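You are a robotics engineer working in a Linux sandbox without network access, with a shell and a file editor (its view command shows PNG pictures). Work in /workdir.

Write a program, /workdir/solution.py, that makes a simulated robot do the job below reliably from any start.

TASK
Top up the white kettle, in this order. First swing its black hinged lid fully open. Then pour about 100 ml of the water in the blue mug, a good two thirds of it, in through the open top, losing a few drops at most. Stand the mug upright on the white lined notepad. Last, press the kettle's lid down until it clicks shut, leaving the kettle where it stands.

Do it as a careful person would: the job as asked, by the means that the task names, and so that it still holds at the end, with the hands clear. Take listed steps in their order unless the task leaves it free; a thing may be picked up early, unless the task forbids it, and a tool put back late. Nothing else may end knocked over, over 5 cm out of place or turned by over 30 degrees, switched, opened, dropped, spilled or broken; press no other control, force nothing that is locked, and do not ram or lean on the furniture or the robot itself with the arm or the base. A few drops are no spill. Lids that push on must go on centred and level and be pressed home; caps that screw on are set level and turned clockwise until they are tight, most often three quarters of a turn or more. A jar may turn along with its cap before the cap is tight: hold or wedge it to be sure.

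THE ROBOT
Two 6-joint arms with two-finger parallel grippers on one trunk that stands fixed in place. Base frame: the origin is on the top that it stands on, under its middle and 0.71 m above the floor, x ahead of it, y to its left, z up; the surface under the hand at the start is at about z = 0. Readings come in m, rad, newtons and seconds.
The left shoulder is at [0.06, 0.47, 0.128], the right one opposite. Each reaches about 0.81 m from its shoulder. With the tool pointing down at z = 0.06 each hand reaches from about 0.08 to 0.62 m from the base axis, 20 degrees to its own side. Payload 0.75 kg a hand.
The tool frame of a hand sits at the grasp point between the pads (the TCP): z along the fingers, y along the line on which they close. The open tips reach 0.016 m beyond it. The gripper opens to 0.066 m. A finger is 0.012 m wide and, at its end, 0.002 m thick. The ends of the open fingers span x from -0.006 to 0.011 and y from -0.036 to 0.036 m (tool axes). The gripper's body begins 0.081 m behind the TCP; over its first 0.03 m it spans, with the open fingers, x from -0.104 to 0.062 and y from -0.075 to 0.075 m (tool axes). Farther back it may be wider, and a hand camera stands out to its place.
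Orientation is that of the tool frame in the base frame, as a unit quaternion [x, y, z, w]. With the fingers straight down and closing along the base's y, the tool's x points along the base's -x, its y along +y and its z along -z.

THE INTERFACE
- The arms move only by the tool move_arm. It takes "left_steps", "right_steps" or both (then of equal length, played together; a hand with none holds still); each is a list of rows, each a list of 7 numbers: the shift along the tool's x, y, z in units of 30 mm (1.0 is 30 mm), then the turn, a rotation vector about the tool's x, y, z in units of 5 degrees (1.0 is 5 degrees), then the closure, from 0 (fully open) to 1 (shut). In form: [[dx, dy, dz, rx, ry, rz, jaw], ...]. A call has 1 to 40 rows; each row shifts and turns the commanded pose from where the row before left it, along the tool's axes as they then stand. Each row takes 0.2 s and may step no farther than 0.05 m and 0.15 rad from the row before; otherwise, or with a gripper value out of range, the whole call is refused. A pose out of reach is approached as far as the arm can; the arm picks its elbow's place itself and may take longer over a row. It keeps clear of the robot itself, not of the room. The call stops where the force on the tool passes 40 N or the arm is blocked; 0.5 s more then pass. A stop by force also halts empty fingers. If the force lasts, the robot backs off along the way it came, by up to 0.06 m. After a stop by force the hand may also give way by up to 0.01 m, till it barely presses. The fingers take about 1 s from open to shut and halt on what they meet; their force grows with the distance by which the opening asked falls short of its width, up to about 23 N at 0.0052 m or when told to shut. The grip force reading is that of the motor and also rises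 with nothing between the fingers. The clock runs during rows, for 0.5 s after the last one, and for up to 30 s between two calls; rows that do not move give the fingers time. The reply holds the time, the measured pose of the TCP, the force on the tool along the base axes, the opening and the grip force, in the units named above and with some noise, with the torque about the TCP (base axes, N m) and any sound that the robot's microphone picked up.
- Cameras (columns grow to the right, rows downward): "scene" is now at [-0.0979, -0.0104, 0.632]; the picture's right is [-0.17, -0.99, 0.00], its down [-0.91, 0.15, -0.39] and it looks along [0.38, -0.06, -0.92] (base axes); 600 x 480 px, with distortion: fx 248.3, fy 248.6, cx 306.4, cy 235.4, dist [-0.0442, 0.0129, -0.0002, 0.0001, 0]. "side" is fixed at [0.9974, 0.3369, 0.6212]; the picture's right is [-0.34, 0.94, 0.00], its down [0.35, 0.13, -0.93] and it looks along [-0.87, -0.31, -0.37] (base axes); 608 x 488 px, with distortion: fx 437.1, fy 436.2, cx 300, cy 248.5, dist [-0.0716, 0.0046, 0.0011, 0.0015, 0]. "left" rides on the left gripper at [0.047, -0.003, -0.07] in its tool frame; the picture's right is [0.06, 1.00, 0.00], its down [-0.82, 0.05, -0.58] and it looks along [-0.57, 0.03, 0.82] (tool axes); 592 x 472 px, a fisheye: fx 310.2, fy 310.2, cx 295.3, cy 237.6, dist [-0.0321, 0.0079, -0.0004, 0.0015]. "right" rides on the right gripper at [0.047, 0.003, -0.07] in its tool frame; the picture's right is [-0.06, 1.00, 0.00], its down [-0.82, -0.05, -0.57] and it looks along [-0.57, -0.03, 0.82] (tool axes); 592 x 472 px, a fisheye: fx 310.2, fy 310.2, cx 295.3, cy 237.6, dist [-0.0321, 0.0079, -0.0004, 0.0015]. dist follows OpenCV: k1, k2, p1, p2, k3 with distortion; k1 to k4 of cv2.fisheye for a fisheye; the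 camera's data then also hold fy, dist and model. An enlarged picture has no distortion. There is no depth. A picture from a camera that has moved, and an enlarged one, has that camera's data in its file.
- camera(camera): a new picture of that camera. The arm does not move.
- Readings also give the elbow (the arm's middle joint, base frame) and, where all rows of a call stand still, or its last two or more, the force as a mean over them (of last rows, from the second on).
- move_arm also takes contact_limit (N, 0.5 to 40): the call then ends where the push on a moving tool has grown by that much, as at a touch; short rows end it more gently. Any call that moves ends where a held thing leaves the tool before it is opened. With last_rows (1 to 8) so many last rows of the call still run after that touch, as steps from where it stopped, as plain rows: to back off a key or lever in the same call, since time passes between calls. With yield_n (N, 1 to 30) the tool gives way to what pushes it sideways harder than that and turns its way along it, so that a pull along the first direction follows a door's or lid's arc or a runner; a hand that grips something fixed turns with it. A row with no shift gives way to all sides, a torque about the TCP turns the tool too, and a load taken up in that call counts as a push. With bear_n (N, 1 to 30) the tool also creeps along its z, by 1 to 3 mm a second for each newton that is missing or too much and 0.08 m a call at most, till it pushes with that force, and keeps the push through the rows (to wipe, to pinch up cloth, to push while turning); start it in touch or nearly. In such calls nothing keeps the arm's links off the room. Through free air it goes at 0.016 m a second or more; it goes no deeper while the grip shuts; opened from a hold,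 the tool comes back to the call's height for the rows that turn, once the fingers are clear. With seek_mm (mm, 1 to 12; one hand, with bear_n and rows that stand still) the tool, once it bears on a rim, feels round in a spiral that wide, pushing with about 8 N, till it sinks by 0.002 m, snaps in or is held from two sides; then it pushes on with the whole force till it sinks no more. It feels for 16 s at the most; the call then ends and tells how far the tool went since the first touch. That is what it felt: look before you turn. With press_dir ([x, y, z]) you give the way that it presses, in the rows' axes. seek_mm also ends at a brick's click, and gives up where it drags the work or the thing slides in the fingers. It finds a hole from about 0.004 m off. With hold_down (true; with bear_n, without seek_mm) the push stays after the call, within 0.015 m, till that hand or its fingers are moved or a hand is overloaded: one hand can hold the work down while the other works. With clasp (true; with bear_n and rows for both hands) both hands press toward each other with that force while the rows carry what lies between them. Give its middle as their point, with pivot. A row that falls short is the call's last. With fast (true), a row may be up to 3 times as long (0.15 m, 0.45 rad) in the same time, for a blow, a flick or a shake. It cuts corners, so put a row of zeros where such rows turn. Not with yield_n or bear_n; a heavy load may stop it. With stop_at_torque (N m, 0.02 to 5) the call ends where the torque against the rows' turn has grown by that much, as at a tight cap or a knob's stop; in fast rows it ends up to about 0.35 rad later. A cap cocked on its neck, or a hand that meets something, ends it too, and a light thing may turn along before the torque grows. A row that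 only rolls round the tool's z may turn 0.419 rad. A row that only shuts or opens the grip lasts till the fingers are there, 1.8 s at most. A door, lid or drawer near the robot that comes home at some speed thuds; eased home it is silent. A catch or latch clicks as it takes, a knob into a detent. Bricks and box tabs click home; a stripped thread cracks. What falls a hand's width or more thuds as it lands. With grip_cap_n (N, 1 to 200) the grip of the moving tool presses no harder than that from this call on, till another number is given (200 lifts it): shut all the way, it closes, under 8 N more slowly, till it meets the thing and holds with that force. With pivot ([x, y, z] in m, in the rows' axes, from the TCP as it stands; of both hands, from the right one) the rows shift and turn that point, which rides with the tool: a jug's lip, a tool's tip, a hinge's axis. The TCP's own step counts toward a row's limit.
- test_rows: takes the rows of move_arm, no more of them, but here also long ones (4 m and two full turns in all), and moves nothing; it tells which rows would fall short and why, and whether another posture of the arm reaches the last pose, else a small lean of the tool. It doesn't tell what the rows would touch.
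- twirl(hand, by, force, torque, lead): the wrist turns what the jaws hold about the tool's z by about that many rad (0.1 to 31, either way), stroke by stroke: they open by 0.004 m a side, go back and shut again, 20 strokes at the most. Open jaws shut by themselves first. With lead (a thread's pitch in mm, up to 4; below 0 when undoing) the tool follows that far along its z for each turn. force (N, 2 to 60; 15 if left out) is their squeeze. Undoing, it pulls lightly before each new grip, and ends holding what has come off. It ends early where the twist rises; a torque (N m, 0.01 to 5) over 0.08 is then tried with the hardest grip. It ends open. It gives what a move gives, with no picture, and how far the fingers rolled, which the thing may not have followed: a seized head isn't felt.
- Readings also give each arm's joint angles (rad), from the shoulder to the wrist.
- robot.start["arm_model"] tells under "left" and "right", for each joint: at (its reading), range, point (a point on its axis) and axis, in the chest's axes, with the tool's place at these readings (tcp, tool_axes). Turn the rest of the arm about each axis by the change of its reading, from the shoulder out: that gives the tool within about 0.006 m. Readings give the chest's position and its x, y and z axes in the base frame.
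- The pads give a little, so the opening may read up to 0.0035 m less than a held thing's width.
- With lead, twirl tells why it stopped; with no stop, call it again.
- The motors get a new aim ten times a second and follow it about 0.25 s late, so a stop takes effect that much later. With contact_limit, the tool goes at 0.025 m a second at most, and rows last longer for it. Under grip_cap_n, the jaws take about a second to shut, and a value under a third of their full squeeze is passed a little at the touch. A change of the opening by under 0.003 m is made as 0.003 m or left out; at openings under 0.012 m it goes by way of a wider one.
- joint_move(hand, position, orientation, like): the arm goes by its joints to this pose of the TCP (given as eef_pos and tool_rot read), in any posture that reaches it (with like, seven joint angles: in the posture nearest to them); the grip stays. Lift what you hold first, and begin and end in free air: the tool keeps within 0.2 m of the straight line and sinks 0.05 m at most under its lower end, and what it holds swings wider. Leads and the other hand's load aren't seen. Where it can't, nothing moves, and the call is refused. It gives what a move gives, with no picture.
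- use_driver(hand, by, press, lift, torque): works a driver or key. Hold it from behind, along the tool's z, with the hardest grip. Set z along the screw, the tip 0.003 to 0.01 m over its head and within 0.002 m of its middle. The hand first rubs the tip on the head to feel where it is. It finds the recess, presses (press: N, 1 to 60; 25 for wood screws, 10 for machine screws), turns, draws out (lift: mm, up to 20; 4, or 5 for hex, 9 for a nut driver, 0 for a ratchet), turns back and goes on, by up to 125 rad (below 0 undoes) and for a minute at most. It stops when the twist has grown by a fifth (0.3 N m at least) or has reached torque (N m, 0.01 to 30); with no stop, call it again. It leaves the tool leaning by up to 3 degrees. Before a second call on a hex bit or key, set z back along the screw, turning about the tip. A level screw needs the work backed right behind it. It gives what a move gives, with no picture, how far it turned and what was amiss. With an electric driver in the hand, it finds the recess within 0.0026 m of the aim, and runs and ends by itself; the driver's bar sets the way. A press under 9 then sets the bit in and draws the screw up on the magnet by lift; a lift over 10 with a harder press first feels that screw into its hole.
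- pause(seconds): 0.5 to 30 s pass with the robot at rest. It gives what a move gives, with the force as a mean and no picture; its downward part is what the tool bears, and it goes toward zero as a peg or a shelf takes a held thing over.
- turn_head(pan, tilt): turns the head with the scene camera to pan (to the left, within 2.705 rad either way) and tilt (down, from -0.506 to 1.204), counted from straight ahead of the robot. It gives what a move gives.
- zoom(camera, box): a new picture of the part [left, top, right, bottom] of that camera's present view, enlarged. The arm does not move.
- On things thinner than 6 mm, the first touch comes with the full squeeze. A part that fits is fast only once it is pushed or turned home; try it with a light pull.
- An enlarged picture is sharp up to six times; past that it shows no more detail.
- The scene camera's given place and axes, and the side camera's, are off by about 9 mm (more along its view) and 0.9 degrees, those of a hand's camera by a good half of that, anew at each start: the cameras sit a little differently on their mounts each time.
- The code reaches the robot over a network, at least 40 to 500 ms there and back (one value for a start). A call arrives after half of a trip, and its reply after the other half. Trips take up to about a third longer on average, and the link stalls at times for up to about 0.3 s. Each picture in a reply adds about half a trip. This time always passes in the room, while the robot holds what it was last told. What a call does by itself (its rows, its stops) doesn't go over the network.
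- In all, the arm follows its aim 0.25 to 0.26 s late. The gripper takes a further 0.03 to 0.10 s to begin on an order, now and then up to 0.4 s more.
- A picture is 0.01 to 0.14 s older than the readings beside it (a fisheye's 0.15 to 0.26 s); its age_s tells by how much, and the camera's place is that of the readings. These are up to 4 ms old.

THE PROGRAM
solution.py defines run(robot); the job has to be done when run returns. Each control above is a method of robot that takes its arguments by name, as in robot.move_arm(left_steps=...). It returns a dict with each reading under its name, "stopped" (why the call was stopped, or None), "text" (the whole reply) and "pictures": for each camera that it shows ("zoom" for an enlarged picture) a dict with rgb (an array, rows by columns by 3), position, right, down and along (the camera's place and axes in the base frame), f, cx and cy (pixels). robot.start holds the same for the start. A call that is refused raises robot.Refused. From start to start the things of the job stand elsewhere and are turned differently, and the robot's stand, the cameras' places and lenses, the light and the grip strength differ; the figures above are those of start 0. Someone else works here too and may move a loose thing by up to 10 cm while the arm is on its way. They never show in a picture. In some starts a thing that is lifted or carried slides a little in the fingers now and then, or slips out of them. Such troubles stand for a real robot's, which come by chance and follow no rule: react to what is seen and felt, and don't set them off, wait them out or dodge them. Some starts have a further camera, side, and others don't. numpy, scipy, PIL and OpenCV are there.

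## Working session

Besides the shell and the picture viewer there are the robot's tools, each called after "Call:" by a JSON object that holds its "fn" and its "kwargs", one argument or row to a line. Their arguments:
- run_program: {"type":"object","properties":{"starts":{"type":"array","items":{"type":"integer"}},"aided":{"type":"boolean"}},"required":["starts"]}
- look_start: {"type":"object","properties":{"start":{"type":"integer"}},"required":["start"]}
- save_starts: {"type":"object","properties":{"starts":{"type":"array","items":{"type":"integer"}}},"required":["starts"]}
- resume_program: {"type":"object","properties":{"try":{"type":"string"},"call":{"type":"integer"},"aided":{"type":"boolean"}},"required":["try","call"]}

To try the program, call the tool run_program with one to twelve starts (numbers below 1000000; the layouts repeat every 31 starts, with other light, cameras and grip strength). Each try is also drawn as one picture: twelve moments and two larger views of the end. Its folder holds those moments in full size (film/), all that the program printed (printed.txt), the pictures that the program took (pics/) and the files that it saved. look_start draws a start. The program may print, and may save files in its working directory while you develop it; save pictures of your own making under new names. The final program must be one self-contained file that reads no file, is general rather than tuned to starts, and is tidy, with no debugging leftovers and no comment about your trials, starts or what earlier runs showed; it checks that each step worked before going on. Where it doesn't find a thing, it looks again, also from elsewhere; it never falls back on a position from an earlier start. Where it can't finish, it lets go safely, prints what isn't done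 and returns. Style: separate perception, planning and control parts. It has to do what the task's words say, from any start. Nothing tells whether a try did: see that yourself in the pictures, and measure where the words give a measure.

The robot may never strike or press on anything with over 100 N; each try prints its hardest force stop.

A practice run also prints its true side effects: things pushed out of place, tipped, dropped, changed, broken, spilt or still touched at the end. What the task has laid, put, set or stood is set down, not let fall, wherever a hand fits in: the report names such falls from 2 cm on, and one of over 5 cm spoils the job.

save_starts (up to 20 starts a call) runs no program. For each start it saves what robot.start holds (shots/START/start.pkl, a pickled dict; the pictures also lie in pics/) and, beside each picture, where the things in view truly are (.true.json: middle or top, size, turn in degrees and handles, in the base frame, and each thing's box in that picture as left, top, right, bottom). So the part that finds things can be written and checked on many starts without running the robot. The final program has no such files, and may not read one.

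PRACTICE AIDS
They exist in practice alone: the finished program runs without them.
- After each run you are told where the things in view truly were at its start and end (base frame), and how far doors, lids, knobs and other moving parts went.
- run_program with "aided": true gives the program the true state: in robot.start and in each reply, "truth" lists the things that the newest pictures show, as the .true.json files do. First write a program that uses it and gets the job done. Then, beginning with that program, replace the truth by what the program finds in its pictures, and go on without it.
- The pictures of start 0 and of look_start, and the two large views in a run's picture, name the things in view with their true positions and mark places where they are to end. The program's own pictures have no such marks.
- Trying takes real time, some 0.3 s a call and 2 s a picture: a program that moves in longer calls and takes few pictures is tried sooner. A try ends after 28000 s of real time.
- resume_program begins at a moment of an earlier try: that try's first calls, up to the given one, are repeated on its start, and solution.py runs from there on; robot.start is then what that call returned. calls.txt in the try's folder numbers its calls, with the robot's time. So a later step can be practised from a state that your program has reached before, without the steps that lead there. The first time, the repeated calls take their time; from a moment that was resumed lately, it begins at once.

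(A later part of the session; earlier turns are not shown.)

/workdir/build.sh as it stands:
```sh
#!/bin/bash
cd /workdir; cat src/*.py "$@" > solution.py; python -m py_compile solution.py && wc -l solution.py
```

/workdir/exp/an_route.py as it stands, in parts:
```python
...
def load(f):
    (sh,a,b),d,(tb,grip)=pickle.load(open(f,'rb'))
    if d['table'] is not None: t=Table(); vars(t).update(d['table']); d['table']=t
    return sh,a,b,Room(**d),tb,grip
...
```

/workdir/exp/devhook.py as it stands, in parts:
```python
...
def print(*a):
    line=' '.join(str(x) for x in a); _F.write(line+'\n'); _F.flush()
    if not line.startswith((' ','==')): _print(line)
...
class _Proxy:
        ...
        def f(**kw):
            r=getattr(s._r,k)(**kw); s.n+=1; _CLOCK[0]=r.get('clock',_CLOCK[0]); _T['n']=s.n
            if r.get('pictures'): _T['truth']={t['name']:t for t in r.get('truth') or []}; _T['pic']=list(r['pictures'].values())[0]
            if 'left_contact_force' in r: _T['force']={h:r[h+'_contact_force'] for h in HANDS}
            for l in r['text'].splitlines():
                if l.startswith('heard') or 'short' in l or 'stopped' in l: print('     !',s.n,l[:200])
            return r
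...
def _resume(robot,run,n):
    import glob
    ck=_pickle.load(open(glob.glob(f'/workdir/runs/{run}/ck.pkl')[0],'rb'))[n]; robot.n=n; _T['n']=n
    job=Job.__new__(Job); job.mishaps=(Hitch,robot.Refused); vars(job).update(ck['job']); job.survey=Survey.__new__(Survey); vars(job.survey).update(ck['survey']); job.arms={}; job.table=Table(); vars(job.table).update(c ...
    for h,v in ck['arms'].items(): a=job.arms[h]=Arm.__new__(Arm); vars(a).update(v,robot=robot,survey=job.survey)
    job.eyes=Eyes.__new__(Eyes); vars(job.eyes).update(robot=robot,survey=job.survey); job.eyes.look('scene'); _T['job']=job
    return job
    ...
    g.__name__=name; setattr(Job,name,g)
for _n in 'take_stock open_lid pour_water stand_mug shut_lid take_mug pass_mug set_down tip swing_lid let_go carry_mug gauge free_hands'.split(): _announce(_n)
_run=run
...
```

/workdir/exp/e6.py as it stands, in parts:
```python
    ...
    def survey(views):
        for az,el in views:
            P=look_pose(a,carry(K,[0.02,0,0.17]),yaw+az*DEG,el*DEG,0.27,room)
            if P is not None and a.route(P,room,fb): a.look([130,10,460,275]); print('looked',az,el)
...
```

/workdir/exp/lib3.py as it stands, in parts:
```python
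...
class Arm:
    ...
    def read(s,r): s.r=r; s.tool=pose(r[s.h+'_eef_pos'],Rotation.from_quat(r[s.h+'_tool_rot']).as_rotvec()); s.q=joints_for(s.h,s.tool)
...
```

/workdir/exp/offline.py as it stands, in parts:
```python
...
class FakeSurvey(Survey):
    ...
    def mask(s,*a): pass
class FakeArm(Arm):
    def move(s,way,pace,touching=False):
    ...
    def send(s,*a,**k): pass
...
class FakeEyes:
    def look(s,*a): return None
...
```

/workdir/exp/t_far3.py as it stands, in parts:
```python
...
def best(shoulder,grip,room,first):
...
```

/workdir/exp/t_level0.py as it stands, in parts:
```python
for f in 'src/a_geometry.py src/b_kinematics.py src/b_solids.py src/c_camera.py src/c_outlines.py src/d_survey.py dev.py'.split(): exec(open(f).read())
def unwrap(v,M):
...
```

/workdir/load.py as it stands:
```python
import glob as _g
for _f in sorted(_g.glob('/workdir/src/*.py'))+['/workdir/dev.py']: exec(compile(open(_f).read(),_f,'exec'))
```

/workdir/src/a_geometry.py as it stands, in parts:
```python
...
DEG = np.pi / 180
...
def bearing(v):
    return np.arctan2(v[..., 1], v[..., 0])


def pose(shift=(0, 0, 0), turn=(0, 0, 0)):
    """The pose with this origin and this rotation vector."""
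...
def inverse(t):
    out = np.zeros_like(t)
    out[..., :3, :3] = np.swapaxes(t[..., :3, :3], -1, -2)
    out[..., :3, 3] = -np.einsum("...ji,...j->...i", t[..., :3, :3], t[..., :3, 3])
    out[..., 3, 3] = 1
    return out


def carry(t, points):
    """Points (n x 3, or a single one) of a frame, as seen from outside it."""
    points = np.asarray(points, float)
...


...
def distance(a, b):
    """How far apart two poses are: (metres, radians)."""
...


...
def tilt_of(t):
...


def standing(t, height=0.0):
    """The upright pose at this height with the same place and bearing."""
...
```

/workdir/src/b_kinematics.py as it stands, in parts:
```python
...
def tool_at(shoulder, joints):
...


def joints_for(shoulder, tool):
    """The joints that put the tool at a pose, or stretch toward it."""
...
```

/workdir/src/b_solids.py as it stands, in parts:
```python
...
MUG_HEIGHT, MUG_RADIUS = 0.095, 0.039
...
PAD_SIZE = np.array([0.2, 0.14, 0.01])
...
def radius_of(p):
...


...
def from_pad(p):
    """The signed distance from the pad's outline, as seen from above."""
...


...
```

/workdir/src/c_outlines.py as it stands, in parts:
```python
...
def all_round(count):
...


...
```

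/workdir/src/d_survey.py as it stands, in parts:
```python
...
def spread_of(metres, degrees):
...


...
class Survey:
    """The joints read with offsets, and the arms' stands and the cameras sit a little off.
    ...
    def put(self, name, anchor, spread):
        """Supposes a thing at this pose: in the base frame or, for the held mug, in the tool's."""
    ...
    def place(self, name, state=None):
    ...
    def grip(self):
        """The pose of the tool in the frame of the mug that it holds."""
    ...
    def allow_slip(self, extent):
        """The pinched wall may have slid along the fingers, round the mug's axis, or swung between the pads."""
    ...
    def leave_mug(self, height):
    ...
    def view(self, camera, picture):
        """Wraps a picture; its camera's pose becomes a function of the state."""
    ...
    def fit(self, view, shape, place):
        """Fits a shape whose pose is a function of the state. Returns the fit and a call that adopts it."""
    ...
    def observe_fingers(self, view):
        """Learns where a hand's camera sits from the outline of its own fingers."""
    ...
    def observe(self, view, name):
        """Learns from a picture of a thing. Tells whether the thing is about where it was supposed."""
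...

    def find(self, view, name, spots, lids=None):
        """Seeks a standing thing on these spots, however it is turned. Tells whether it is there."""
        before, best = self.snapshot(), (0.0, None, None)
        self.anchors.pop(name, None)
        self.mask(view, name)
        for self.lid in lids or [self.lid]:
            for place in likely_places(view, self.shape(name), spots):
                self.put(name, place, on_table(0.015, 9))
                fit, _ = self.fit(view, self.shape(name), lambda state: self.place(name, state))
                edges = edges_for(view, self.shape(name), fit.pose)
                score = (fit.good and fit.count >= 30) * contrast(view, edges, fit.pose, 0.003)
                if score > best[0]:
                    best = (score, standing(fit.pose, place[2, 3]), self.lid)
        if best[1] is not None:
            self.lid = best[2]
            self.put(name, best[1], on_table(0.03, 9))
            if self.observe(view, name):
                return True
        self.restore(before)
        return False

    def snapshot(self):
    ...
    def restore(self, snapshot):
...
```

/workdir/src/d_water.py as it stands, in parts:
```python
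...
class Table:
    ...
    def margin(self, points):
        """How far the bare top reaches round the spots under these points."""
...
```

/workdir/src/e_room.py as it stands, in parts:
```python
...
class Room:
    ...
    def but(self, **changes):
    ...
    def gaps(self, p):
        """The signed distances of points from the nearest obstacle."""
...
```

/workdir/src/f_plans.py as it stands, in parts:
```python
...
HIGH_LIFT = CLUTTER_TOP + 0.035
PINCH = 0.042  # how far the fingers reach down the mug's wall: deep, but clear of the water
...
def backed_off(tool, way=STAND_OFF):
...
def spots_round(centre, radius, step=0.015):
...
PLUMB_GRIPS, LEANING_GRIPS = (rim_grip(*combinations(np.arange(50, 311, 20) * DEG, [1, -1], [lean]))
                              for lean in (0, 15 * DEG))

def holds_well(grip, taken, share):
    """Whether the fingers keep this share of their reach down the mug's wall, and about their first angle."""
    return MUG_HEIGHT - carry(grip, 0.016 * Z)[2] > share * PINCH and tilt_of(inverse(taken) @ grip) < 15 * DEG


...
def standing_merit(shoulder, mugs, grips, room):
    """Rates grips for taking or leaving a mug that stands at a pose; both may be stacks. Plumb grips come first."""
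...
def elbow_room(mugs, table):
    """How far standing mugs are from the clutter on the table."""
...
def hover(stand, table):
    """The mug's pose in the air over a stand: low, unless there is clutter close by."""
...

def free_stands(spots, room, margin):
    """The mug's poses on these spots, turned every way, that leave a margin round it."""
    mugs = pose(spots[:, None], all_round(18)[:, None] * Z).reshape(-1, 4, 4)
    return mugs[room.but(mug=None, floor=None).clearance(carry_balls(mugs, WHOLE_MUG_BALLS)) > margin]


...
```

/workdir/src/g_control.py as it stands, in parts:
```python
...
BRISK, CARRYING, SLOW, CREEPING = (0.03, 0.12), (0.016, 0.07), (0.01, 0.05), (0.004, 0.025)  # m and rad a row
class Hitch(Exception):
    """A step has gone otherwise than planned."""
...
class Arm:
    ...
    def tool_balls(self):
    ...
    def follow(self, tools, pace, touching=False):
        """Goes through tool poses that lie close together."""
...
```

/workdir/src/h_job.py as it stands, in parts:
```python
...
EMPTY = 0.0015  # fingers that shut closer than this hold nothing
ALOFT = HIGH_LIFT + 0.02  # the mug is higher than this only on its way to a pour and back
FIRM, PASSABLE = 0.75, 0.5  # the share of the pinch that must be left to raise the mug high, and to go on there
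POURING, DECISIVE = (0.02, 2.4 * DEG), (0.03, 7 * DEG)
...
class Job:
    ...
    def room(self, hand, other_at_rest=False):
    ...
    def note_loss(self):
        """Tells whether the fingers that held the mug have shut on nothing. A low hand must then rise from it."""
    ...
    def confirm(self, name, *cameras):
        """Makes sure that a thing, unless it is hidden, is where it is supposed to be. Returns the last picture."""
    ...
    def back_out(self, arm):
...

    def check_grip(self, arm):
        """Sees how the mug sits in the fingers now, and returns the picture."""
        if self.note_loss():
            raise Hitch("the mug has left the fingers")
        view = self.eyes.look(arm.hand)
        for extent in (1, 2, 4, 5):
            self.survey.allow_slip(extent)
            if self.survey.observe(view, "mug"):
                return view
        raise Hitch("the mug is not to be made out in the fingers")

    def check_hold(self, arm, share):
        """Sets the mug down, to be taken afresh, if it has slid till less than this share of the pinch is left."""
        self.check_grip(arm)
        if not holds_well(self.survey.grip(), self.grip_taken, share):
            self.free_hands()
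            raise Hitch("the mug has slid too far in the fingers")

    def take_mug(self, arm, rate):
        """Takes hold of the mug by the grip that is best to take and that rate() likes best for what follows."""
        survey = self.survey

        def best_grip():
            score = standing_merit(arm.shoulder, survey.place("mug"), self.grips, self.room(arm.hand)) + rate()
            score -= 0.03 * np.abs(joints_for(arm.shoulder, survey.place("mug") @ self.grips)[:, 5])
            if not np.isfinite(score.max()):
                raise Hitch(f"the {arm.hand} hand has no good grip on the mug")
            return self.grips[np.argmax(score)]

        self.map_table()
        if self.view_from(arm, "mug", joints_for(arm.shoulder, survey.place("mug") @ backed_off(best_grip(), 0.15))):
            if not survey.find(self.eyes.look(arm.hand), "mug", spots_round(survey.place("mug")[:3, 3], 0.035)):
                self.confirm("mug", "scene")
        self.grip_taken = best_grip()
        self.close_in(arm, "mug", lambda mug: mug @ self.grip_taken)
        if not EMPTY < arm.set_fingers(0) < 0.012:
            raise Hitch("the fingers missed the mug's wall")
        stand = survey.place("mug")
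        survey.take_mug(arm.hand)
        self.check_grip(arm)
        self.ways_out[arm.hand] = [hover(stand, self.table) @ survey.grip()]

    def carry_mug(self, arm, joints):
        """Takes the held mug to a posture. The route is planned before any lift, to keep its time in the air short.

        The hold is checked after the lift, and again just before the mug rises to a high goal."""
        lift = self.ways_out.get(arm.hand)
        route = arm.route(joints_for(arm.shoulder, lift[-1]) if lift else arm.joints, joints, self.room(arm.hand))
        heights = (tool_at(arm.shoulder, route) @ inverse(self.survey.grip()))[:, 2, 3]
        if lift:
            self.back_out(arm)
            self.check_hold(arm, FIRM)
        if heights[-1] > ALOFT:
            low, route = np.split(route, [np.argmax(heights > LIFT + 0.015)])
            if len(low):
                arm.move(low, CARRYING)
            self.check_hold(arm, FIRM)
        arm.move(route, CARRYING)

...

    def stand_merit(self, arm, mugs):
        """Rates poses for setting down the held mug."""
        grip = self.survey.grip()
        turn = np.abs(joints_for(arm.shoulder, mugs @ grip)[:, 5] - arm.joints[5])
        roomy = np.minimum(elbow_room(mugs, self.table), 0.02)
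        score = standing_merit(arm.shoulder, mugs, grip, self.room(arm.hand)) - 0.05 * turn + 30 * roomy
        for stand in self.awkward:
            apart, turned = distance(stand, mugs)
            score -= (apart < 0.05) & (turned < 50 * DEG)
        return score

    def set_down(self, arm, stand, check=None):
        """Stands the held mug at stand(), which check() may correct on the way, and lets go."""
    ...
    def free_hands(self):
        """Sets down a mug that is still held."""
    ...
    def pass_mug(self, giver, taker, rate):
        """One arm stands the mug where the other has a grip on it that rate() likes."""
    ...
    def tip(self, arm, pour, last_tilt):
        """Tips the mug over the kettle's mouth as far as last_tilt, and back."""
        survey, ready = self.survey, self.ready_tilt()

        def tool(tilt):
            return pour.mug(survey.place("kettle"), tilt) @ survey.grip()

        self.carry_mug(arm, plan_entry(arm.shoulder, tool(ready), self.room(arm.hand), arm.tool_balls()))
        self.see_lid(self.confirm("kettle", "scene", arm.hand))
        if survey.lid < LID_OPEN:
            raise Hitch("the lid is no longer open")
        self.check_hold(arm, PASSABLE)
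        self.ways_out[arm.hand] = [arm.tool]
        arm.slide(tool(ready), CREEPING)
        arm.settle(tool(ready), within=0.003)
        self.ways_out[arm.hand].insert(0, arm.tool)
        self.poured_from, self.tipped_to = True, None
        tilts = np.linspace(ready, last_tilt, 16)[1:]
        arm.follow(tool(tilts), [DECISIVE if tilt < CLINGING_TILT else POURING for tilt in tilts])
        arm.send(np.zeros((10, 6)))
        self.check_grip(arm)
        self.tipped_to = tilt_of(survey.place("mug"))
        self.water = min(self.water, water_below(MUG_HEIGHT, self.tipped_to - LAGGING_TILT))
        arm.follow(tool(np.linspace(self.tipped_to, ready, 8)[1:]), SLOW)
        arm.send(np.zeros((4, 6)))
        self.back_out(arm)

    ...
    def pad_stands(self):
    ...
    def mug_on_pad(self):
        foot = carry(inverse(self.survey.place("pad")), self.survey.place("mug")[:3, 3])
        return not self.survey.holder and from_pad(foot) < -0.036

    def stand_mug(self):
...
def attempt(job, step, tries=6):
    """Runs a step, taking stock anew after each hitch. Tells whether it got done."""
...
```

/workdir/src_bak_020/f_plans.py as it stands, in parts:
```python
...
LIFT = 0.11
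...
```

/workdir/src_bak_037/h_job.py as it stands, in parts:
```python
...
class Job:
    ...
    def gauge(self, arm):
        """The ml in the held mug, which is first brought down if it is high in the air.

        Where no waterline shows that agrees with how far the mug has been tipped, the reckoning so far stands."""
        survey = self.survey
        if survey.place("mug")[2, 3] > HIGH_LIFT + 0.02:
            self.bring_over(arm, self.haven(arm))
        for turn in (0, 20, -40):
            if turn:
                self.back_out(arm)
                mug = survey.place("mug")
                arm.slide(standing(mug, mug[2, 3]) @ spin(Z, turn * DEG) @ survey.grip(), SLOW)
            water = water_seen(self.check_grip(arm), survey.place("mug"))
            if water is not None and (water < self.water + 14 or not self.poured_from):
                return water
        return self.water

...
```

View /workdir/view/t.png

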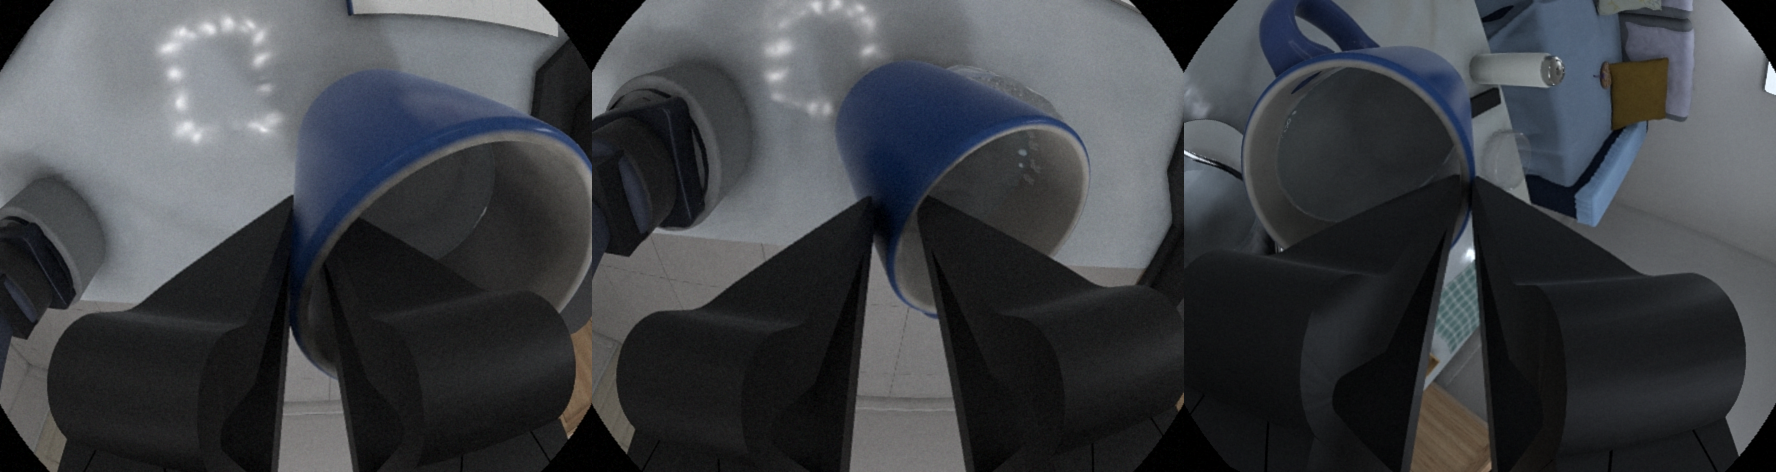

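```bash
cd /workdir && ls shots | tr '\n' ' '; python - <<'E'
def sub(path, old, new):
    s=open(path).read(); assert s.count(old)==1,(path,old,s.count(old)); open(path,'w').write(s.replace(old,new))

sub('src/d_survey.py','''    def find(self, view, name, spots, lids=None):''','''    def observe_held(self, view):
        """The same for the mug in the fingers, which may have slid down them by any amount."""
        for slide, extent in ((0, 1), (0, 2.5), (0.016, 2), (0.026, 2), (0.036, 2), (0.012, 7)):
            before = self.snapshot()
            self.anchors["mug"] = pose(slide * Z) @ self.anchors["mug"]
            self.allow_slip(extent)
            if self.observe(view, "mug"):
                return True
            self.restore(before)
        return False

    def find(self, view, name, spots, lids=None):''')

sub('src/f_plans.py','''def holds_well(grip, taken, share):
    """Whether the fingers keep this share of their reach down the mug's wall, and about their first angle."""
    return MUG_HEIGHT - carry(grip, 0.016 * Z)[2] > share * PINCH and tilt_of(inverse(taken) @ grip) < 15 * DEG
''','''def hold_left(grip, taken):
    """What share of their reach down the mug's wall the fingers have kept; none, if the mug has swung in them."""
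    return (MUG_HEIGHT - carry(grip, 0.016 * Z)[2]) / PINCH * (tilt_of(inverse(taken) @ grip) < 15 * DEG)
''')
sub('src/f_plans.py','''def free_stands(spots, room, margin):
    """The mug's poses on these spots, turned every way, that leave a margin round it."""
    mugs = pose(spots[:, None], all_round(18)[:, None] * Z).reshape(-1, 4, 4)
''','''def free_stands(spots, room, margin, turns=all_round(18)):
    """The mug's poses on these spots, with these turns, that leave a margin round it."""
    mugs = pose(spots[:, None], turns[:, None] * Z).reshape(-1, 4, 4)
''')

s=open('src/h_job.py').read()
a=s.index('        view = self.eyes.look(arm.hand)\n        for extent in'); b=s.index('    def take_mug(self, arm, rate):')
s=s[:a]+'''        view = self.eyes.look(arm.hand)
        if not self.survey.observe_held(view):
            raise Hitch("the mug is not to be made out in the fingers")
        return view

    def check_hold(self, arm, least):
        """Sets the mug down, to be taken afresh, if it has slid till less than this share of the hold is left."""
        self.check_grip(arm)
        if hold_left(self.survey.grip(), self.grip_taken) < least:
            self.free_hands()
            raise Hitch("the mug has slid too far in the fingers")

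'''+s[b:]
a=s.index('    def carry_mug('); b=s.index('    def stand_merit(')
s=s[:a]+'''    def carry_mug(self, arm, joints, least_hold):
        """Takes the held mug to a posture. The route is planned before any lift, to keep its time in the air short.

        Where a least hold is asked for, it is checked at the outset and again before the route rises."""
        lift = self.ways_out.get(arm.hand)
        route = arm.route(joints_for(arm.shoulder, lift[-1]) if lift else arm.joints, joints, self.room(arm.hand))
        self.back_out(arm)
        if least_hold:
            heights = (tool_at(arm.shoulder, route) @ inverse(self.survey.grip()))[:, 2, 3]
            low, route = np.split(route, [np.argmax(heights > LIFT + 0.015)])
            self.check_hold(arm, least_hold)
            if len(low):
                arm.move(low, CARRYING)
                self.check_hold(arm, least_hold)
        arm.move(route, CARRYING)

    def bring_over(self, arm, stand, least_hold=None):
        """Holds the mug over a stand, and returns a picture of it there."""
        self.awkward.append(stand)
        self.carry_mug(arm, joints_for(arm.shoulder, hover(stand, self.table) @ self.survey.grip()), least_hold)
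        self.awkward.pop()

'''+s[b:]
open('src/h_job.py','w').write(s)
E
sed -n '/def bring_over/,/def pass_mug/p' src/h_job.py
```

```text
0 1 10 11 12 13 14 15 16 17 18 19 2 20 21 22 23 24 25 26 27 28 30 31 32 33 4 5 6 7 9     def bring_over(self, arm, stand, least_hold=None):
        """Holds the mug over a stand, and returns a picture of it there."""
        self.awkward.append(stand)
        self.carry_mug(arm, joints_for(arm.shoulder, hover(stand, self.table) @ self.survey.grip()), least_hold)
        self.awkward.pop()

    def stand_merit(self, arm, mugs):
        """Rates poses for setting down the held mug."""
        grip = self.survey.grip()
        turn = np.abs(joints_for(arm.shoulder, mugs @ grip)[:, 5] - arm.joints[5])
        roomy = np.minimum(elbow_room(mugs, self.table), 0.02)
        score = standing_merit(arm.shoulder, mugs, grip, self.room(arm.hand)) - 0.05 * turn + 30 * roomy
        for stand in self.awkward:
            apart, turned = distance(stand, mugs)
            score -= (apart < 0.05) & (turned < 50 * DEG)
        return score

    def set_down(self, arm, stand, check=None):
        """Stands the held mug at stand(), which check() may correct on the way, and lets go."""
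        survey = self.survey
        self.bring_over(arm, stand())
        self.check_grip(arm)
        if check:
            check()
        goal = stand() @ survey.grip()
        self.ways_out[arm.hand] = [hover(stand(), self.table) @ survey.grip()]
        arm.slide(pose(0.02 * Z) @ goal, SLOW)
        arm.slide(pose(0.008 * Z) @ goal, CREEPING)
        for height in np.arange(0.003, -0.02, -0.003):
            arm.follow(pose(height * Z) @ goal, CREEPING, touching=True)
            if arm.tool[2, 3] - goal[2, 3] - height > 0.0035:
                break
        else:
            raise Hitch("the mug has found nothing to stand on")
        self.check_grip(arm)
        if tilt_of(survey.place("mug")) > 5 * DEG:
            arm.slide(standing(survey.place("mug"), stand()[2, 3]) @ survey.grip(), CREEPING, touching=True)
        survey.leave_mug(stand()[2, 3])
        self.ways_out[arm.hand] = [backed_off(arm.tool)]
        self.back_out(arm)
        self.confirm("mug", arm.hand, "scene")

    def bare_stands(self, *arms):
        """Poses for the mug on roomy spots of bare table, off the pad, that these arms reach; near ones first."""
        room = self.room("left", other_at_rest=True).but(mug=None, floor=None)
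        spots = spots_round(np.array([0.25, 0, 0]), 0.35, 0.025)
        reach = np.max([radius_of(spots - arm.shoulder) for arm in arms], 0)
        off_pad = from_pad(carry(inverse(self.survey.place("pad")), spots)) > MUG_RADIUS + 0.012
        spots = spots[(reach < 0.58) & (self.table.margin(spots) > 0.045) & off_pad]
        score = np.minimum(room.gaps(spots + 0.06 * Z), 0.11) + 0.5 * np.minimum(self.table.margin(spots), 0.09)
        score -= 0.1 * radius_of(spots - self.survey.place("mug")[:3, 3])
        stands = free_stands(spots[np.argsort(-score)[:20]], room, 0.02)
        return stands[elbow_room(stands, self.table) > -0.005]

    def haven(self, arm):
        """Where the held mug is best set down: on the pad once it has been poured from, or else on bare table."""
        table = self.bare_stands(arm), 0.0
        for stands, liking in (table, self.pad_stands())[::-1 if self.poured_from else 1]:
            score = self.stand_merit(arm, stands) + liking
            if np.isfinite(score).any():
                return stands[np.argmax(score)]
        raise Hitch("there is no spot to stand the mug on")

    def free_hands(self):
        """Sets down a mug that is still held."""
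        self.note_loss()
        arm = self.arms.get(self.survey.holder)
        if arm:
            self.back_out(arm)
            stand = self.haven(arm)
            self.set_down(arm, lambda: stand)

    def pass_mug(self, giver, taker, rate):
```

Call:
{"fn": "save_starts", "kwargs": {
  "starts": [131,133,143,187,100,36]
}}

```text
shots/131: start.pkl, pics/000_scene.true.json, pics/000_right.true.json, pics/000_left.true.json, pics/000_side.true.json
shots/133: start.pkl, pics/000_scene.true.json, pics/000_right.true.json, pics/000_left.true.json, pics/000_side.true.json
shots/143: start.pkl, pics/000_scene.true.json, pics/000_right.true.json, pics/000_left.true.json, pics/000_side.true.json
shots/187: start.pkl, pics/000_scene.true.json, pics/000_right.true.json, pics/000_left.true.json, pics/000_side.true.json
shots/100: start.pkl, pics/000_scene.true.json, pics/000_right.true.json, pics/000_left.true.json, pics/000_side.true.json
shots/36: start.pkl, pics/000_scene.true.json, pics/000_right.true.json, pics/000_left.true.json, pics/000_side.true.json
```

```bash
cd /workdir && python - <<'E'
s=open('src/h_job.py').read()
def sub(old,new):
    global s; assert s.count(old)==1,(old,s.count(old)); s=s.replace(old,new)
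sub('''        """Holds the mug over a stand, and returns a picture of it there."""
''','')
a=s.index('    def set_down('); b=s.index('    def pass_mug(')
s=s[:a]+'''    def set_down(self, arm, stand, check=None):
        """Carries the held mug to stand(), which check() may correct on the way, and leaves it there."""
        self.bring_over(arm, stand(), PASSABLE)
        self.check_grip(arm)
        if check:
            check()
        self.lower(arm, stand())

    def lower(self, arm, stand):
        """Lowers the mug from close over a stand till it bears, and lets go."""
        survey = self.survey
        goal = stand @ survey.grip()
        self.ways_out[arm.hand] = [hover(stand, self.table) @ survey.grip()]
        for height, pace in ((0.02, SLOW), (0.008, CREEPING)):
            if distance(arm.tool, goal)[0] > height:
                arm.slide(pose(height * Z) @ goal, pace)
        for height in np.arange(0.003, -0.02, -0.003):
            arm.follow(pose(height * Z) @ goal, CREEPING, touching=True)
            if arm.tool[2, 3] - goal[2, 3] - height > 0.0035:
                break
        else:
            raise Hitch("the mug has found nothing to stand on")
        self.check_grip(arm)
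        if tilt_of(survey.place("mug")) > 5 * DEG:
            arm.slide(standing(survey.place("mug"), stand[2, 3]) @ survey.grip(), CREEPING, touching=True)
        survey.leave_mug(stand[2, 3])
        self.ways_out[arm.hand] = [backed_off(arm.tool)]
        self.back_out(arm)
        self.confirm("mug", arm.hand, "scene")

    def off_pad(self, points):
        return from_pad(carry(inverse(self.survey.place("pad")), points))

    def on_bare_table(self, spots):
        return (self.table.margin(spots) > 0.045) & (self.off_pad(spots) > MUG_RADIUS + 0.012)

    def bare_stands(self, *arms):
        """Poses for the mug on roomy spots of bare table that these arms reach, rather near it than far."""
        room = self.room("left", other_at_rest=True).but(mug=None, floor=None)
        spots = spots_round(np.array([0.25, 0, 0]), 0.35, 0.025)
        reach = np.max([radius_of(spots - arm.shoulder) for arm in arms], 0)
        spots = spots[(reach < 0.58) & self.on_bare_table(spots)]
        score = np.minimum(room.gaps(spots + 0.06 * Z), 0.11) + 0.5 * np.minimum(self.table.margin(spots), 0.09)
        score -= 0.1 * radius_of(spots - self.survey.place("mug")[:3, 3])
        stands = free_stands(spots[np.argsort(-score)[:20]], room, 0.02)
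        return stands[elbow_room(stands, self.table) > -0.005]

    def haven(self, arm):
        """Where the held mug is best set down: on the pad once it has been poured from, or else on bare table."""
        table = self.bare_stands(arm), 0.0
        for stands, liking in (table, self.pad_stands())[::-1 if self.poured_from else 1]:
            score = self.stand_merit(arm, stands) + liking
            if np.isfinite(score).any():
                return stands[np.argmax(score)]
        raise Hitch("there is no spot to stand the mug on")

    def refuge(self, arm):
        """The nearest stand for the held mug, turned as it is, at which it can be taken again; or else a haven."""
        mug, room = standing(self.survey.place("mug")), self.room(arm.hand)
        spots = spots_round(mug[:3, 3], 0.2)
        on_pad = self.poured_from & (self.off_pad(spots) < -MUG_RADIUS - 0.012)
        spots = np.r_[spots[self.on_bare_table(spots)], spots[on_pad] + PAD_SIZE * Z]
        stands = free_stands(spots, room, 0.02, bearing(mug[None, :3, 0]))
        stands = stands[elbow_room(stands, self.table) > -0.005]
        score = self.stand_merit(arm, stands) + standing_merit(arm.shoulder, stands, self.grip_taken, room)
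        score -= 100 * radius_of(stands[:, :3, 3] - mug[:3, 3])
        return stands[np.argmax(score)] if np.isfinite(score).any() and not self.awkward else self.haven(arm)

    def free_hands(self):
        """Sets down a mug that is still held, as soon as may be."""
        self.note_loss()
        arm = self.arms.get(self.survey.holder)
        if arm:
            self.back_out(arm)
            stand = self.refuge(arm)
            if distance(self.survey.place("mug"), stand)[0] > LIFT + 0.01:
                self.bring_over(arm, stand)
                self.check_grip(arm)
            self.lower(arm, stand)

'''+s[b:]
sub('''self.room(arm.hand), arm.tool_balls()))
''','''self.room(arm.hand), arm.tool_balls()), FIRM)
''')
sub('''        foot = carry(inverse(self.survey.place("pad")), self.survey.place("mug")[:3, 3])
        return not self.survey.holder and from_pad(foot) < -0.036
''','''        return not self.survey.holder and self.off_pad(self.survey.place("mug")[:3, 3]) < -0.036
''')
sub('''FIRM, PASSABLE = 0.75, 0.5  # the share of the pinch that must be left to raise the mug high, and to go on there''',
'''FIRM, PASSABLE = 0.75, 0.5  # the share of the hold that must be left to raise the mug to a pour, and to go on otherwise''')
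sub('''ALOFT = HIGH_LIFT + 0.02  # the mug is higher than this only on its way to a pour and back
''','')
sub('> ALOFT:','> HIGH_LIFT + 0.02:')
open('src/h_job.py','w').write(s)
E
awk 'length>120{print FILENAME": "FNR}' src/*.py
cat > exp/t_slide2.py <<'E'
"""Every held-mug picture of some tries, in order, through the old and the new grip check."""
exec(open('load.py').read())
import json,sys
def pic(p):
    d=json.load(open(p[:-4]+'.json')); d['rgb']=cv2.imread(p)[...,::-1].copy(); return d
def old(S,v):
    for e in (1,2,4,5):
        S.allow_slip(e)
        if S.observe(v,'mug'): return True
    return False
def case(run,start,hand,first,then):
    st=pickle.load(open(f'shots/{start}/start.pkl','rb')); S=Survey(st); S.observe_fingers(S.view(hand,st['pictures'][hand])); S.gap[hand]=0.004
    v=S.view(hand,pic(f'runs/{run}/pics/{first:03d}_{hand}.png')); S.holder=hand; best=(0,None)
    for g in PLUMB_GRIPS:
        b=S.snapshot(); S.put('mug',inverse(g),spread_of(0.003,3)); S.mask(v,'mug'); f,ad=S.fit(v,mug_shape,lambda s:S.place('mug',s))
        if f.good and f.count*f.share>best[0]: best=(f.count*f.share,g)
        S.restore(b)
    S.put('mug',inverse(best[1]),spread_of(0.003,3)); S.observe(v,'mug'); S.observe(v,'mug'); z0=S.grip()[2,3]
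    v=S.view(hand,pic(f'runs/{run}/pics/{then:03d}_{hand}.png')); out=[]
    for fn in (old,Survey.observe_held):
        b=S.snapshot(); t=time.process_time(); ok=fn(S,v); out.append(f"{ok} z{S.grip()[2,3]*1000:.1f} lean{(np.pi-tilt_of(S.grip()))/DEG:.1f} {time.process_time()-t:.1f}s"); S.restore(b)
    print(run,hand,first,then,f'z0 {z0*1000:.1f} | old',out[0],'| new',out[1],flush=True)
if len(sys.argv)>1:
    for c in eval(sys.argv[1]): case(*c)
E
python - <<'E'
from PIL import Image, ImageDraw
import glob,json,numpy as np
for run in ['035_start131','035_start133','035_start143','025_start100','024_start36']:
    L=[]
    for p in sorted(glob.glob(f'/workdir/runs/{run}/pics/*_[lr][ei]*t.png')):
        a=np.asarray(Image.open(p).convert('RGB')).astype(int); blue=((a[...,2]-a[...,0]>30)&(a[...,2]-a[...,1]>15)).mean()
        shut=(a[200:260,270:320].mean()<60)
        if shut: L.append(f"{p.split('/')[-1][:5]}:{blue*100:.0f}:z{json.load(open(p[:-4]+'.json'))['position'][2]:.2f}")
    print(run,' '.join(L))
E
```

```text
035_start131 037_r:0:z0.41 048_r:0:z0.19 053_r:1:z0.14 054_r:1:z0.14 056_r:1:z0.19 059_r:1:z0.21 067_r:1:z0.17 091_r:1:z0.14 092_r:2:z0.14 095_r:1:z0.18 100_r:5:z0.38 105_r:4:z0.32 112_r:3:z0.19 116_r:2:z0.18 124_r:2:z0.15
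035_start133 049_r:3:z0.14 051_r:3:z0.18 054_r:4:z0.18 062_r:4:z0.14 071_l:2:z0.46 073_l:2:z0.34 086_l:5:z0.14 087_l:5:z0.14 090_l:4:z0.18 095_l:6:z0.38 105_l:2:z0.21 112_l:2:z0.18 122_l:1:z0.33 130_l:1:z0.19 134_l:2:z0.14 135_l:2:z0.14 137_l:2:z0.18 141_l:5:z0.32 145_l:2:z0.23 152_l:7:z0.19 156_l:4:z0.33 160_l:5:z0.27 167_l:3:z0.18 171_l:1:z0.18 178_l:2:z0.14 186_r:0:z0.26 196_r:5:z0.14 198_r:5:z0.18 200_r:3:z0.19 208_r:3:z0.15
035_start143 030_l:0:z0.32 046_r:2:z0.14 048_r:2:z0.18 051_r:2:z0.18 059_r:2:z0.14 081_l:5:z0.14 082_l:4:z0.14 085_l:5:z0.18 090_l:3:z0.39 095_l:3:z0.31 103_l:1:z0.18 106_l:1:z0.19 114_l:1:z0.14 122_r:0:z0.28 131_r:4:z0.14 134_r:1:z0.18 136_r:0:z0.21 143_r:1:z0.18 159_l:0:z0.32
025_start100 013_l:1:z0.34 047_r:1:z0.19 052_r:3:z0.14 053_r:3:z0.14 055_r:2:z0.19 058_r:2:z0.21 076_r:2:z0.34 089_r:3:z0.14 090_r:3:z0.14 092_r:4:z0.19 097_r:7:z0.38 102_r:8:z0.32 110_r:4:z0.19 113_r:4:z0.19
024_start36 051_r:4:z0.14 052_r:3:z0.14 055_r:4:z0.18 062_r:6:z0.40 065_r:5:z0.18 082_r:1:z0.36 096_r:4:z0.14 097_r:4:z0.14 099_r:4:z0.18 103_r:4:z0.33 108_r:0:z0.23 115_r:3:z0.19 118_r:3:z0.19
```

```bash
cd /workdir && python exp/t_slide2.py "[('044_start4',4,'right',98,101),('044_start4',4,'right',98,105),('039_start187',187,'left',85,90),('035_start131',131,'right',56,59),('035_start131',131,'right',56,67),('035_start133',133,'left',90,95),('035_start133',133,'left',90,105),('035_start133',133,'left',90,112),('035_start143',143,'left',85,103),('035_start143',143,'right',131,134),('035_start143',143,'right',131,136),('035_start143',143,'right',131,143),('025_start100',100,'right',55,58),('024_start36',36,'right',55,62)]"
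```

```text
044_start4 right 98 101 z0 68.0 | old False z68.0 lean0.6 1.4s | new False z68.0 lean0.6 2.2s
044_start4 right 98 105 z0 68.0 | old True z94.7 lean1.8 0.3s | new True z94.7 lean1.8 0.3s
039_start187 left 85 90 z0 67.6 | old True z99.4 lean6.8 0.8s | new True z99.8 lean6.7 0.8s
035_start131 right 56 59 z0 94.7 | old True z98.7 lean5.5 0.4s | new True z98.7 lean5.5 0.3s
035_start131 right 56 67 z0 94.7 | old True z97.6 lean5.9 0.3s | new True z97.6 lean5.9 0.3s
035_start133 left 90 95 z0 68.3 | old True z100.6 lean6.2 1.1s | new True z99.2 lean9.3 1.2s
035_start133 left 90 105 z0 68.3 | old True z102.4 lean0.8 0.7s | new True z102.2 lean1.0 0.8s
035_start133 left 90 112 z0 68.3 | old True z102.3 lean1.5 0.8s | new True z97.9 lean11.2 1.1s
035_start143 left 85 103 z0 67.7 | old True z72.7 lean2.0 0.4s | new True z72.7 lean2.0 0.4s
035_start143 right 131 134 z0 68.7 | old True z92.5 lean0.8 0.4s | new True z92.5 lean0.8 0.3s
035_start143 right 131 136 z0 68.7 | old True z98.9 lean1.4 0.4s | new True z98.9 lean1.4 0.3s
035_start143 right 131 143 z0 68.7 | old True z98.7 lean1.5 0.3s | new True z98.7 lean1.5 0.3s
025_start100 right 55 58 z0 95.4 | old True z96.1 lean3.7 0.3s | new True z96.1 lean3.7 0.3s
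024_start36 right 55 62 z0 68.9 | old True z68.5 lean0.4 0.4s | new True z68.5 lean0.4 0.4s
```

```bash
cd /workdir && python - <<'E'
from PIL import Image
n=['044_start4/pics/101_right','044_start4/pics/105_right']
W=Image.new('RGB',(888*2,708))
for i,k in enumerate(n): W.paste(Image.open(f'runs/{k}.png').convert('RGB').resize((888,708),Image.LANCZOS),(888*i,0))
W.save('view/t.png')
E
cat runs/044_start4/pics/101_right.json; echo; cat runs/044_start4/pics/105_right.json; python - <<'E'
import pickle
M=pickle.load(open('/workdir/runs/044_start4/moves.pkl','rb'))
for m in M:
    if 79<=m['n']<=91: print(m['n'],len(m['aims']),m['gap'],m['force'])
E
```

```text
{"position": [0.0447, -0.1297, 0.1847], "right": [0.0823, -0.9957, -0.0424], "down": [-0.8074, -0.0916, 0.5828], "along": [-0.5843, -0.0137, -0.8115], "f": 310.2, "cx": 295.3, "cy": 237.6, "fy": 310.2, "dist": [-0.0321, 0.0079, -0.0004, 0.0015], "model": "fisheye", "age_s": 0.214}
{"position": [0.0448, -0.1294, 0.1845], "right": [0.0823, -0.9957, -0.0425], "down": [-0.8077, -0.0917, 0.5823], "along": [-0.5838, -0.0135, -0.8119], "f": 310.2, "cx": 295.3, "cy": 237.6, "fy": 310.2, "dist": [-0.0321, 0.0079, -0.0004, 0.0015], "model": "fisheye", "age_s": 0.21}79 4 0.0038 [-0.4, 0.5, 9.4]
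82 8 0.0038 [-1.3, 1.6, -14.1]
84 9 0.0054 [1.6, -7.3, -4.5]
90 18 0.0 [-1.7, 2.9, 0.9]
91 11 0.0 [-0.2, 0.0, -9.4]
```

View /workdir/view/t.png

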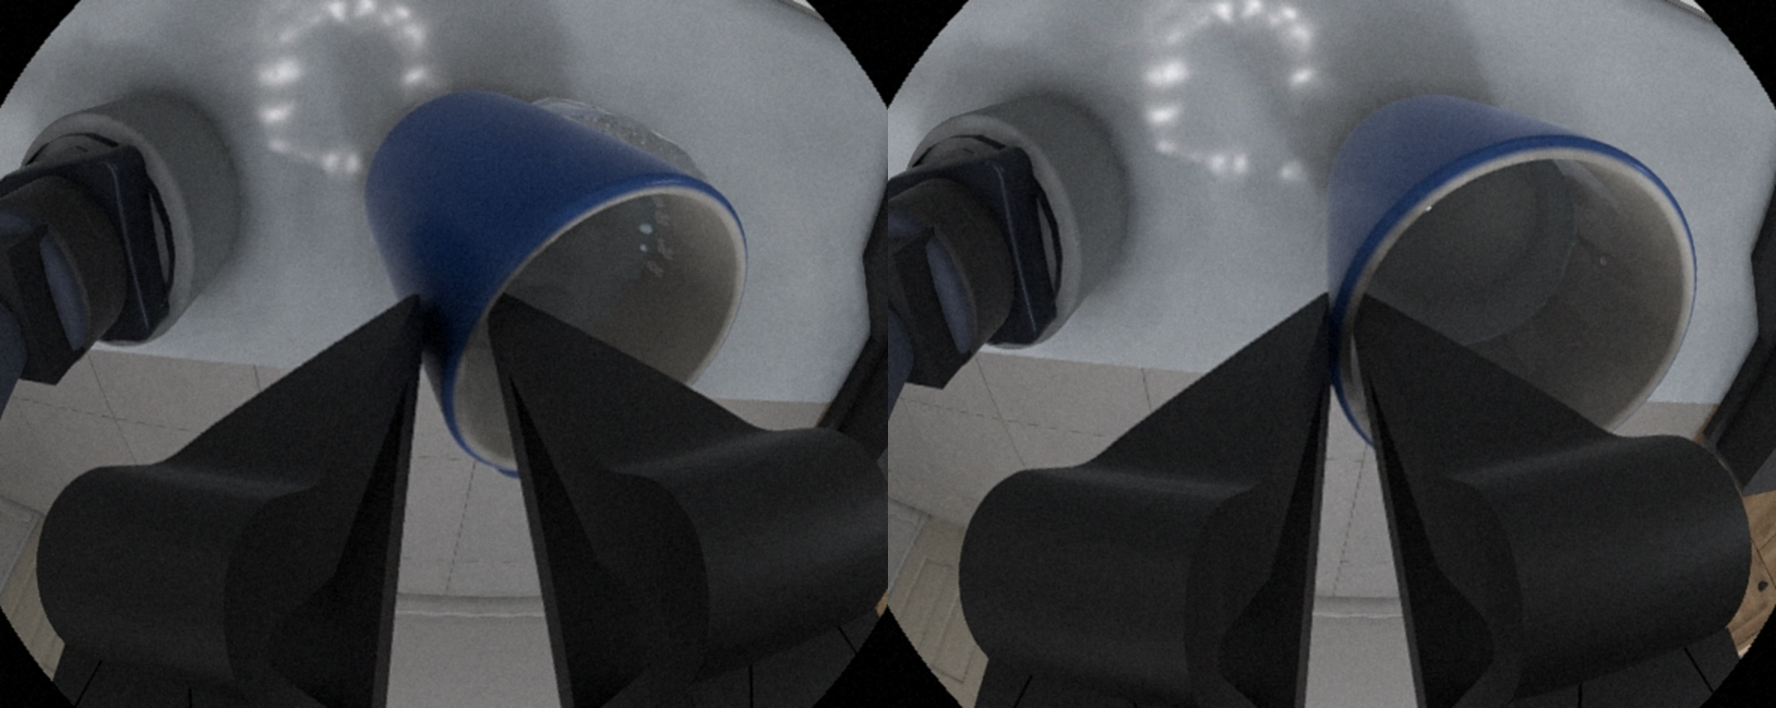

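```bash
cd /workdir && cp src_bak_037/d_survey.py src/d_survey.py && python - <<'E'
s=open('src/h_job.py').read()
a=s.index('    def check_grip(self, arm):'); b=s.index('    def check_hold(')
s=s[:a]+'''    def check_grip(self, arm):
        """Sees how the mug sits in the fingers now, and returns the picture. If it is not at rest, it looks again."""
        for _ in range(2):
            if self.note_loss():
                raise Hitch("the mug has left the fingers")
            view = self.eyes.look(arm.hand)
            for extent in (1, 2, 4, 5):
                self.survey.allow_slip(extent)
                if self.survey.observe(view, "mug"):
                    return view
            arm.send(np.zeros((1, 6)))
        raise Hitch("the mug is not to be made out in the fingers")

'''+s[b:]
open('src/h_job.py','w').write(s)
E
cat > exp/resume_pour.py <<'E'

def _run(robot):
    job=_resume(robot,RUN,CALL); job.mishaps=(Hitch,robot.Refused,np.linalg.LinAlgError)
    for st in (job.pour_water,job.stand_mug,job.shut_lid,job.finish):
        if not attempt(job,st): print('FAILED',st.__name__); return
    print('all done, dropped',job.dropped)
RUN,CALL='044_start4',88
E
sed -i 's/gauge free_hands/gauge free_hands lower/' exp/devhook.py; ./build.sh exp/devhook.py exp/resume_pour.py
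```

```text
2114 solution.py
```

Call:
{"fn": "resume_program", "kwargs": {
  "try": "044_start4",
  "call": 88,
  "aided": true
}}

```text
start 4: the program ran to its end; ended at 293 s after 89 calls; force stops 0; side effects: none; picture: runs/046_start4/film.png
truly, at the start (base frame, m): kettle lid middle [0.231, 0.014, 0.199], turned to -0.0 degrees (shut 0.0, open 82.0); mug middle [0.018, -0.126, 0.048], turned 91.0 degrees; kettle middle [0.254, -0.002, 0.098], turned -36.0 degrees; scribble pad middle [0.225, -0.301, 0.005], turned 5.0 degrees; grey twin marker middle [0.324, 0.426, 0.011], turned -88.0 degrees; wooden pen tray middle [0.285, -0.45, 0.012], turned 0.0 degrees; short grey twin marker cap middle [0.26, 0.424, 0.011], turned 92.0 degrees; blue gel pen middle [0.29, 0.414, 0.009], turned -89.0 degrees; frosted gel pen middle [0.3, 0.481, 0.004], turned -97.0 degrees; long grey twin marker cap middle [0.363, 0.427, 0.012], turned -88.0 degrees; white gel pen middle [0.286, 0.456, 0.004], turned -90.0 degrees; black charcoal pencil middle [0.308, 0.441, 0.004], turned -88.0 degrees; red twin marker middle [0.323, 0.432, 0.005], turned -88.0 degrees; white gel pen cap middle [0.34, 0.456, 0.004], turned -90.0 degrees; blue gel pen cap middle [0.35, 0.416, 0.009], turned -89.0 degrees; red gel pen middle [0.293, 0.42, 0.004], turned -88.0 degrees
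truly, at the end (base frame, m): kettle lid middle [0.23, 0.013, 0.199], turned to -0.0 degrees (shut 0.0, open 82.0); mug middle [0.216, -0.288, 0.058], turned 140.0 degrees; kettle middle [0.252, -0.003, 0.098], turned -35.0 degrees; scribble pad middle [0.225, -0.301, 0.005], turned 5.0 degrees; grey twin marker middle [0.324, 0.426, 0.011], turned -88.0 degrees; short grey twin marker cap middle [0.26, 0.424, 0.011], turned 92.0 degrees; blue gel pen middle [0.29, 0.414, 0.009], turned -89.0 degrees; frosted gel pen middle [0.3, 0.481, 0.004], turned -97.0 degrees; long grey twin marker cap middle [0.363, 0.427, 0.012], turned -88.0 degrees; white gel pen middle [0.286, 0.456, 0.004], turned -90.0 degrees; black charcoal pencil middle [0.308, 0.441, 0.004], turned -88.0 degrees; wooden pen tray middle [0.285, -0.45, 0.012], turned 0.0 degrees; red twin marker middle [0.323, 0.432, 0.005], turned -88.0 degrees; white gel pen cap middle [0.34, 0.456, 0.004], turned -90.0 degrees; blue gel pen cap middle [0.35, 0.416, 0.009], turned -89.0 degrees; red gel pen middle [0.293, 0.42, 0.004], turned -88.0 degrees
truly, parts that move: kettle lid turns from 0 (shut) to 82 (open) degrees: -0 at the start, -0 to 82 on the way, -0 at the end; kettle switch turns from 0 (shut) to 14 (open) degrees: -0 at the start, -0 to -0 on the way, 0 at the end; right table drawer slides from 0 (shut) to 280 (open) mm: 0 at the start, 0 to 0 on the way, 0 at the end
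pour_water: the mug has slid too far in the fingers
poured about 102 of 134 ml
all done, dropped False
clock 291.8 cpu 20.292757233
```

```bash
cd /workdir && head -48 runs/045_start4/log.txt | cut -c1-160
```

```text
head: cannot open 'runs/045_start4/log.txt' for reading: No such file or directory
```

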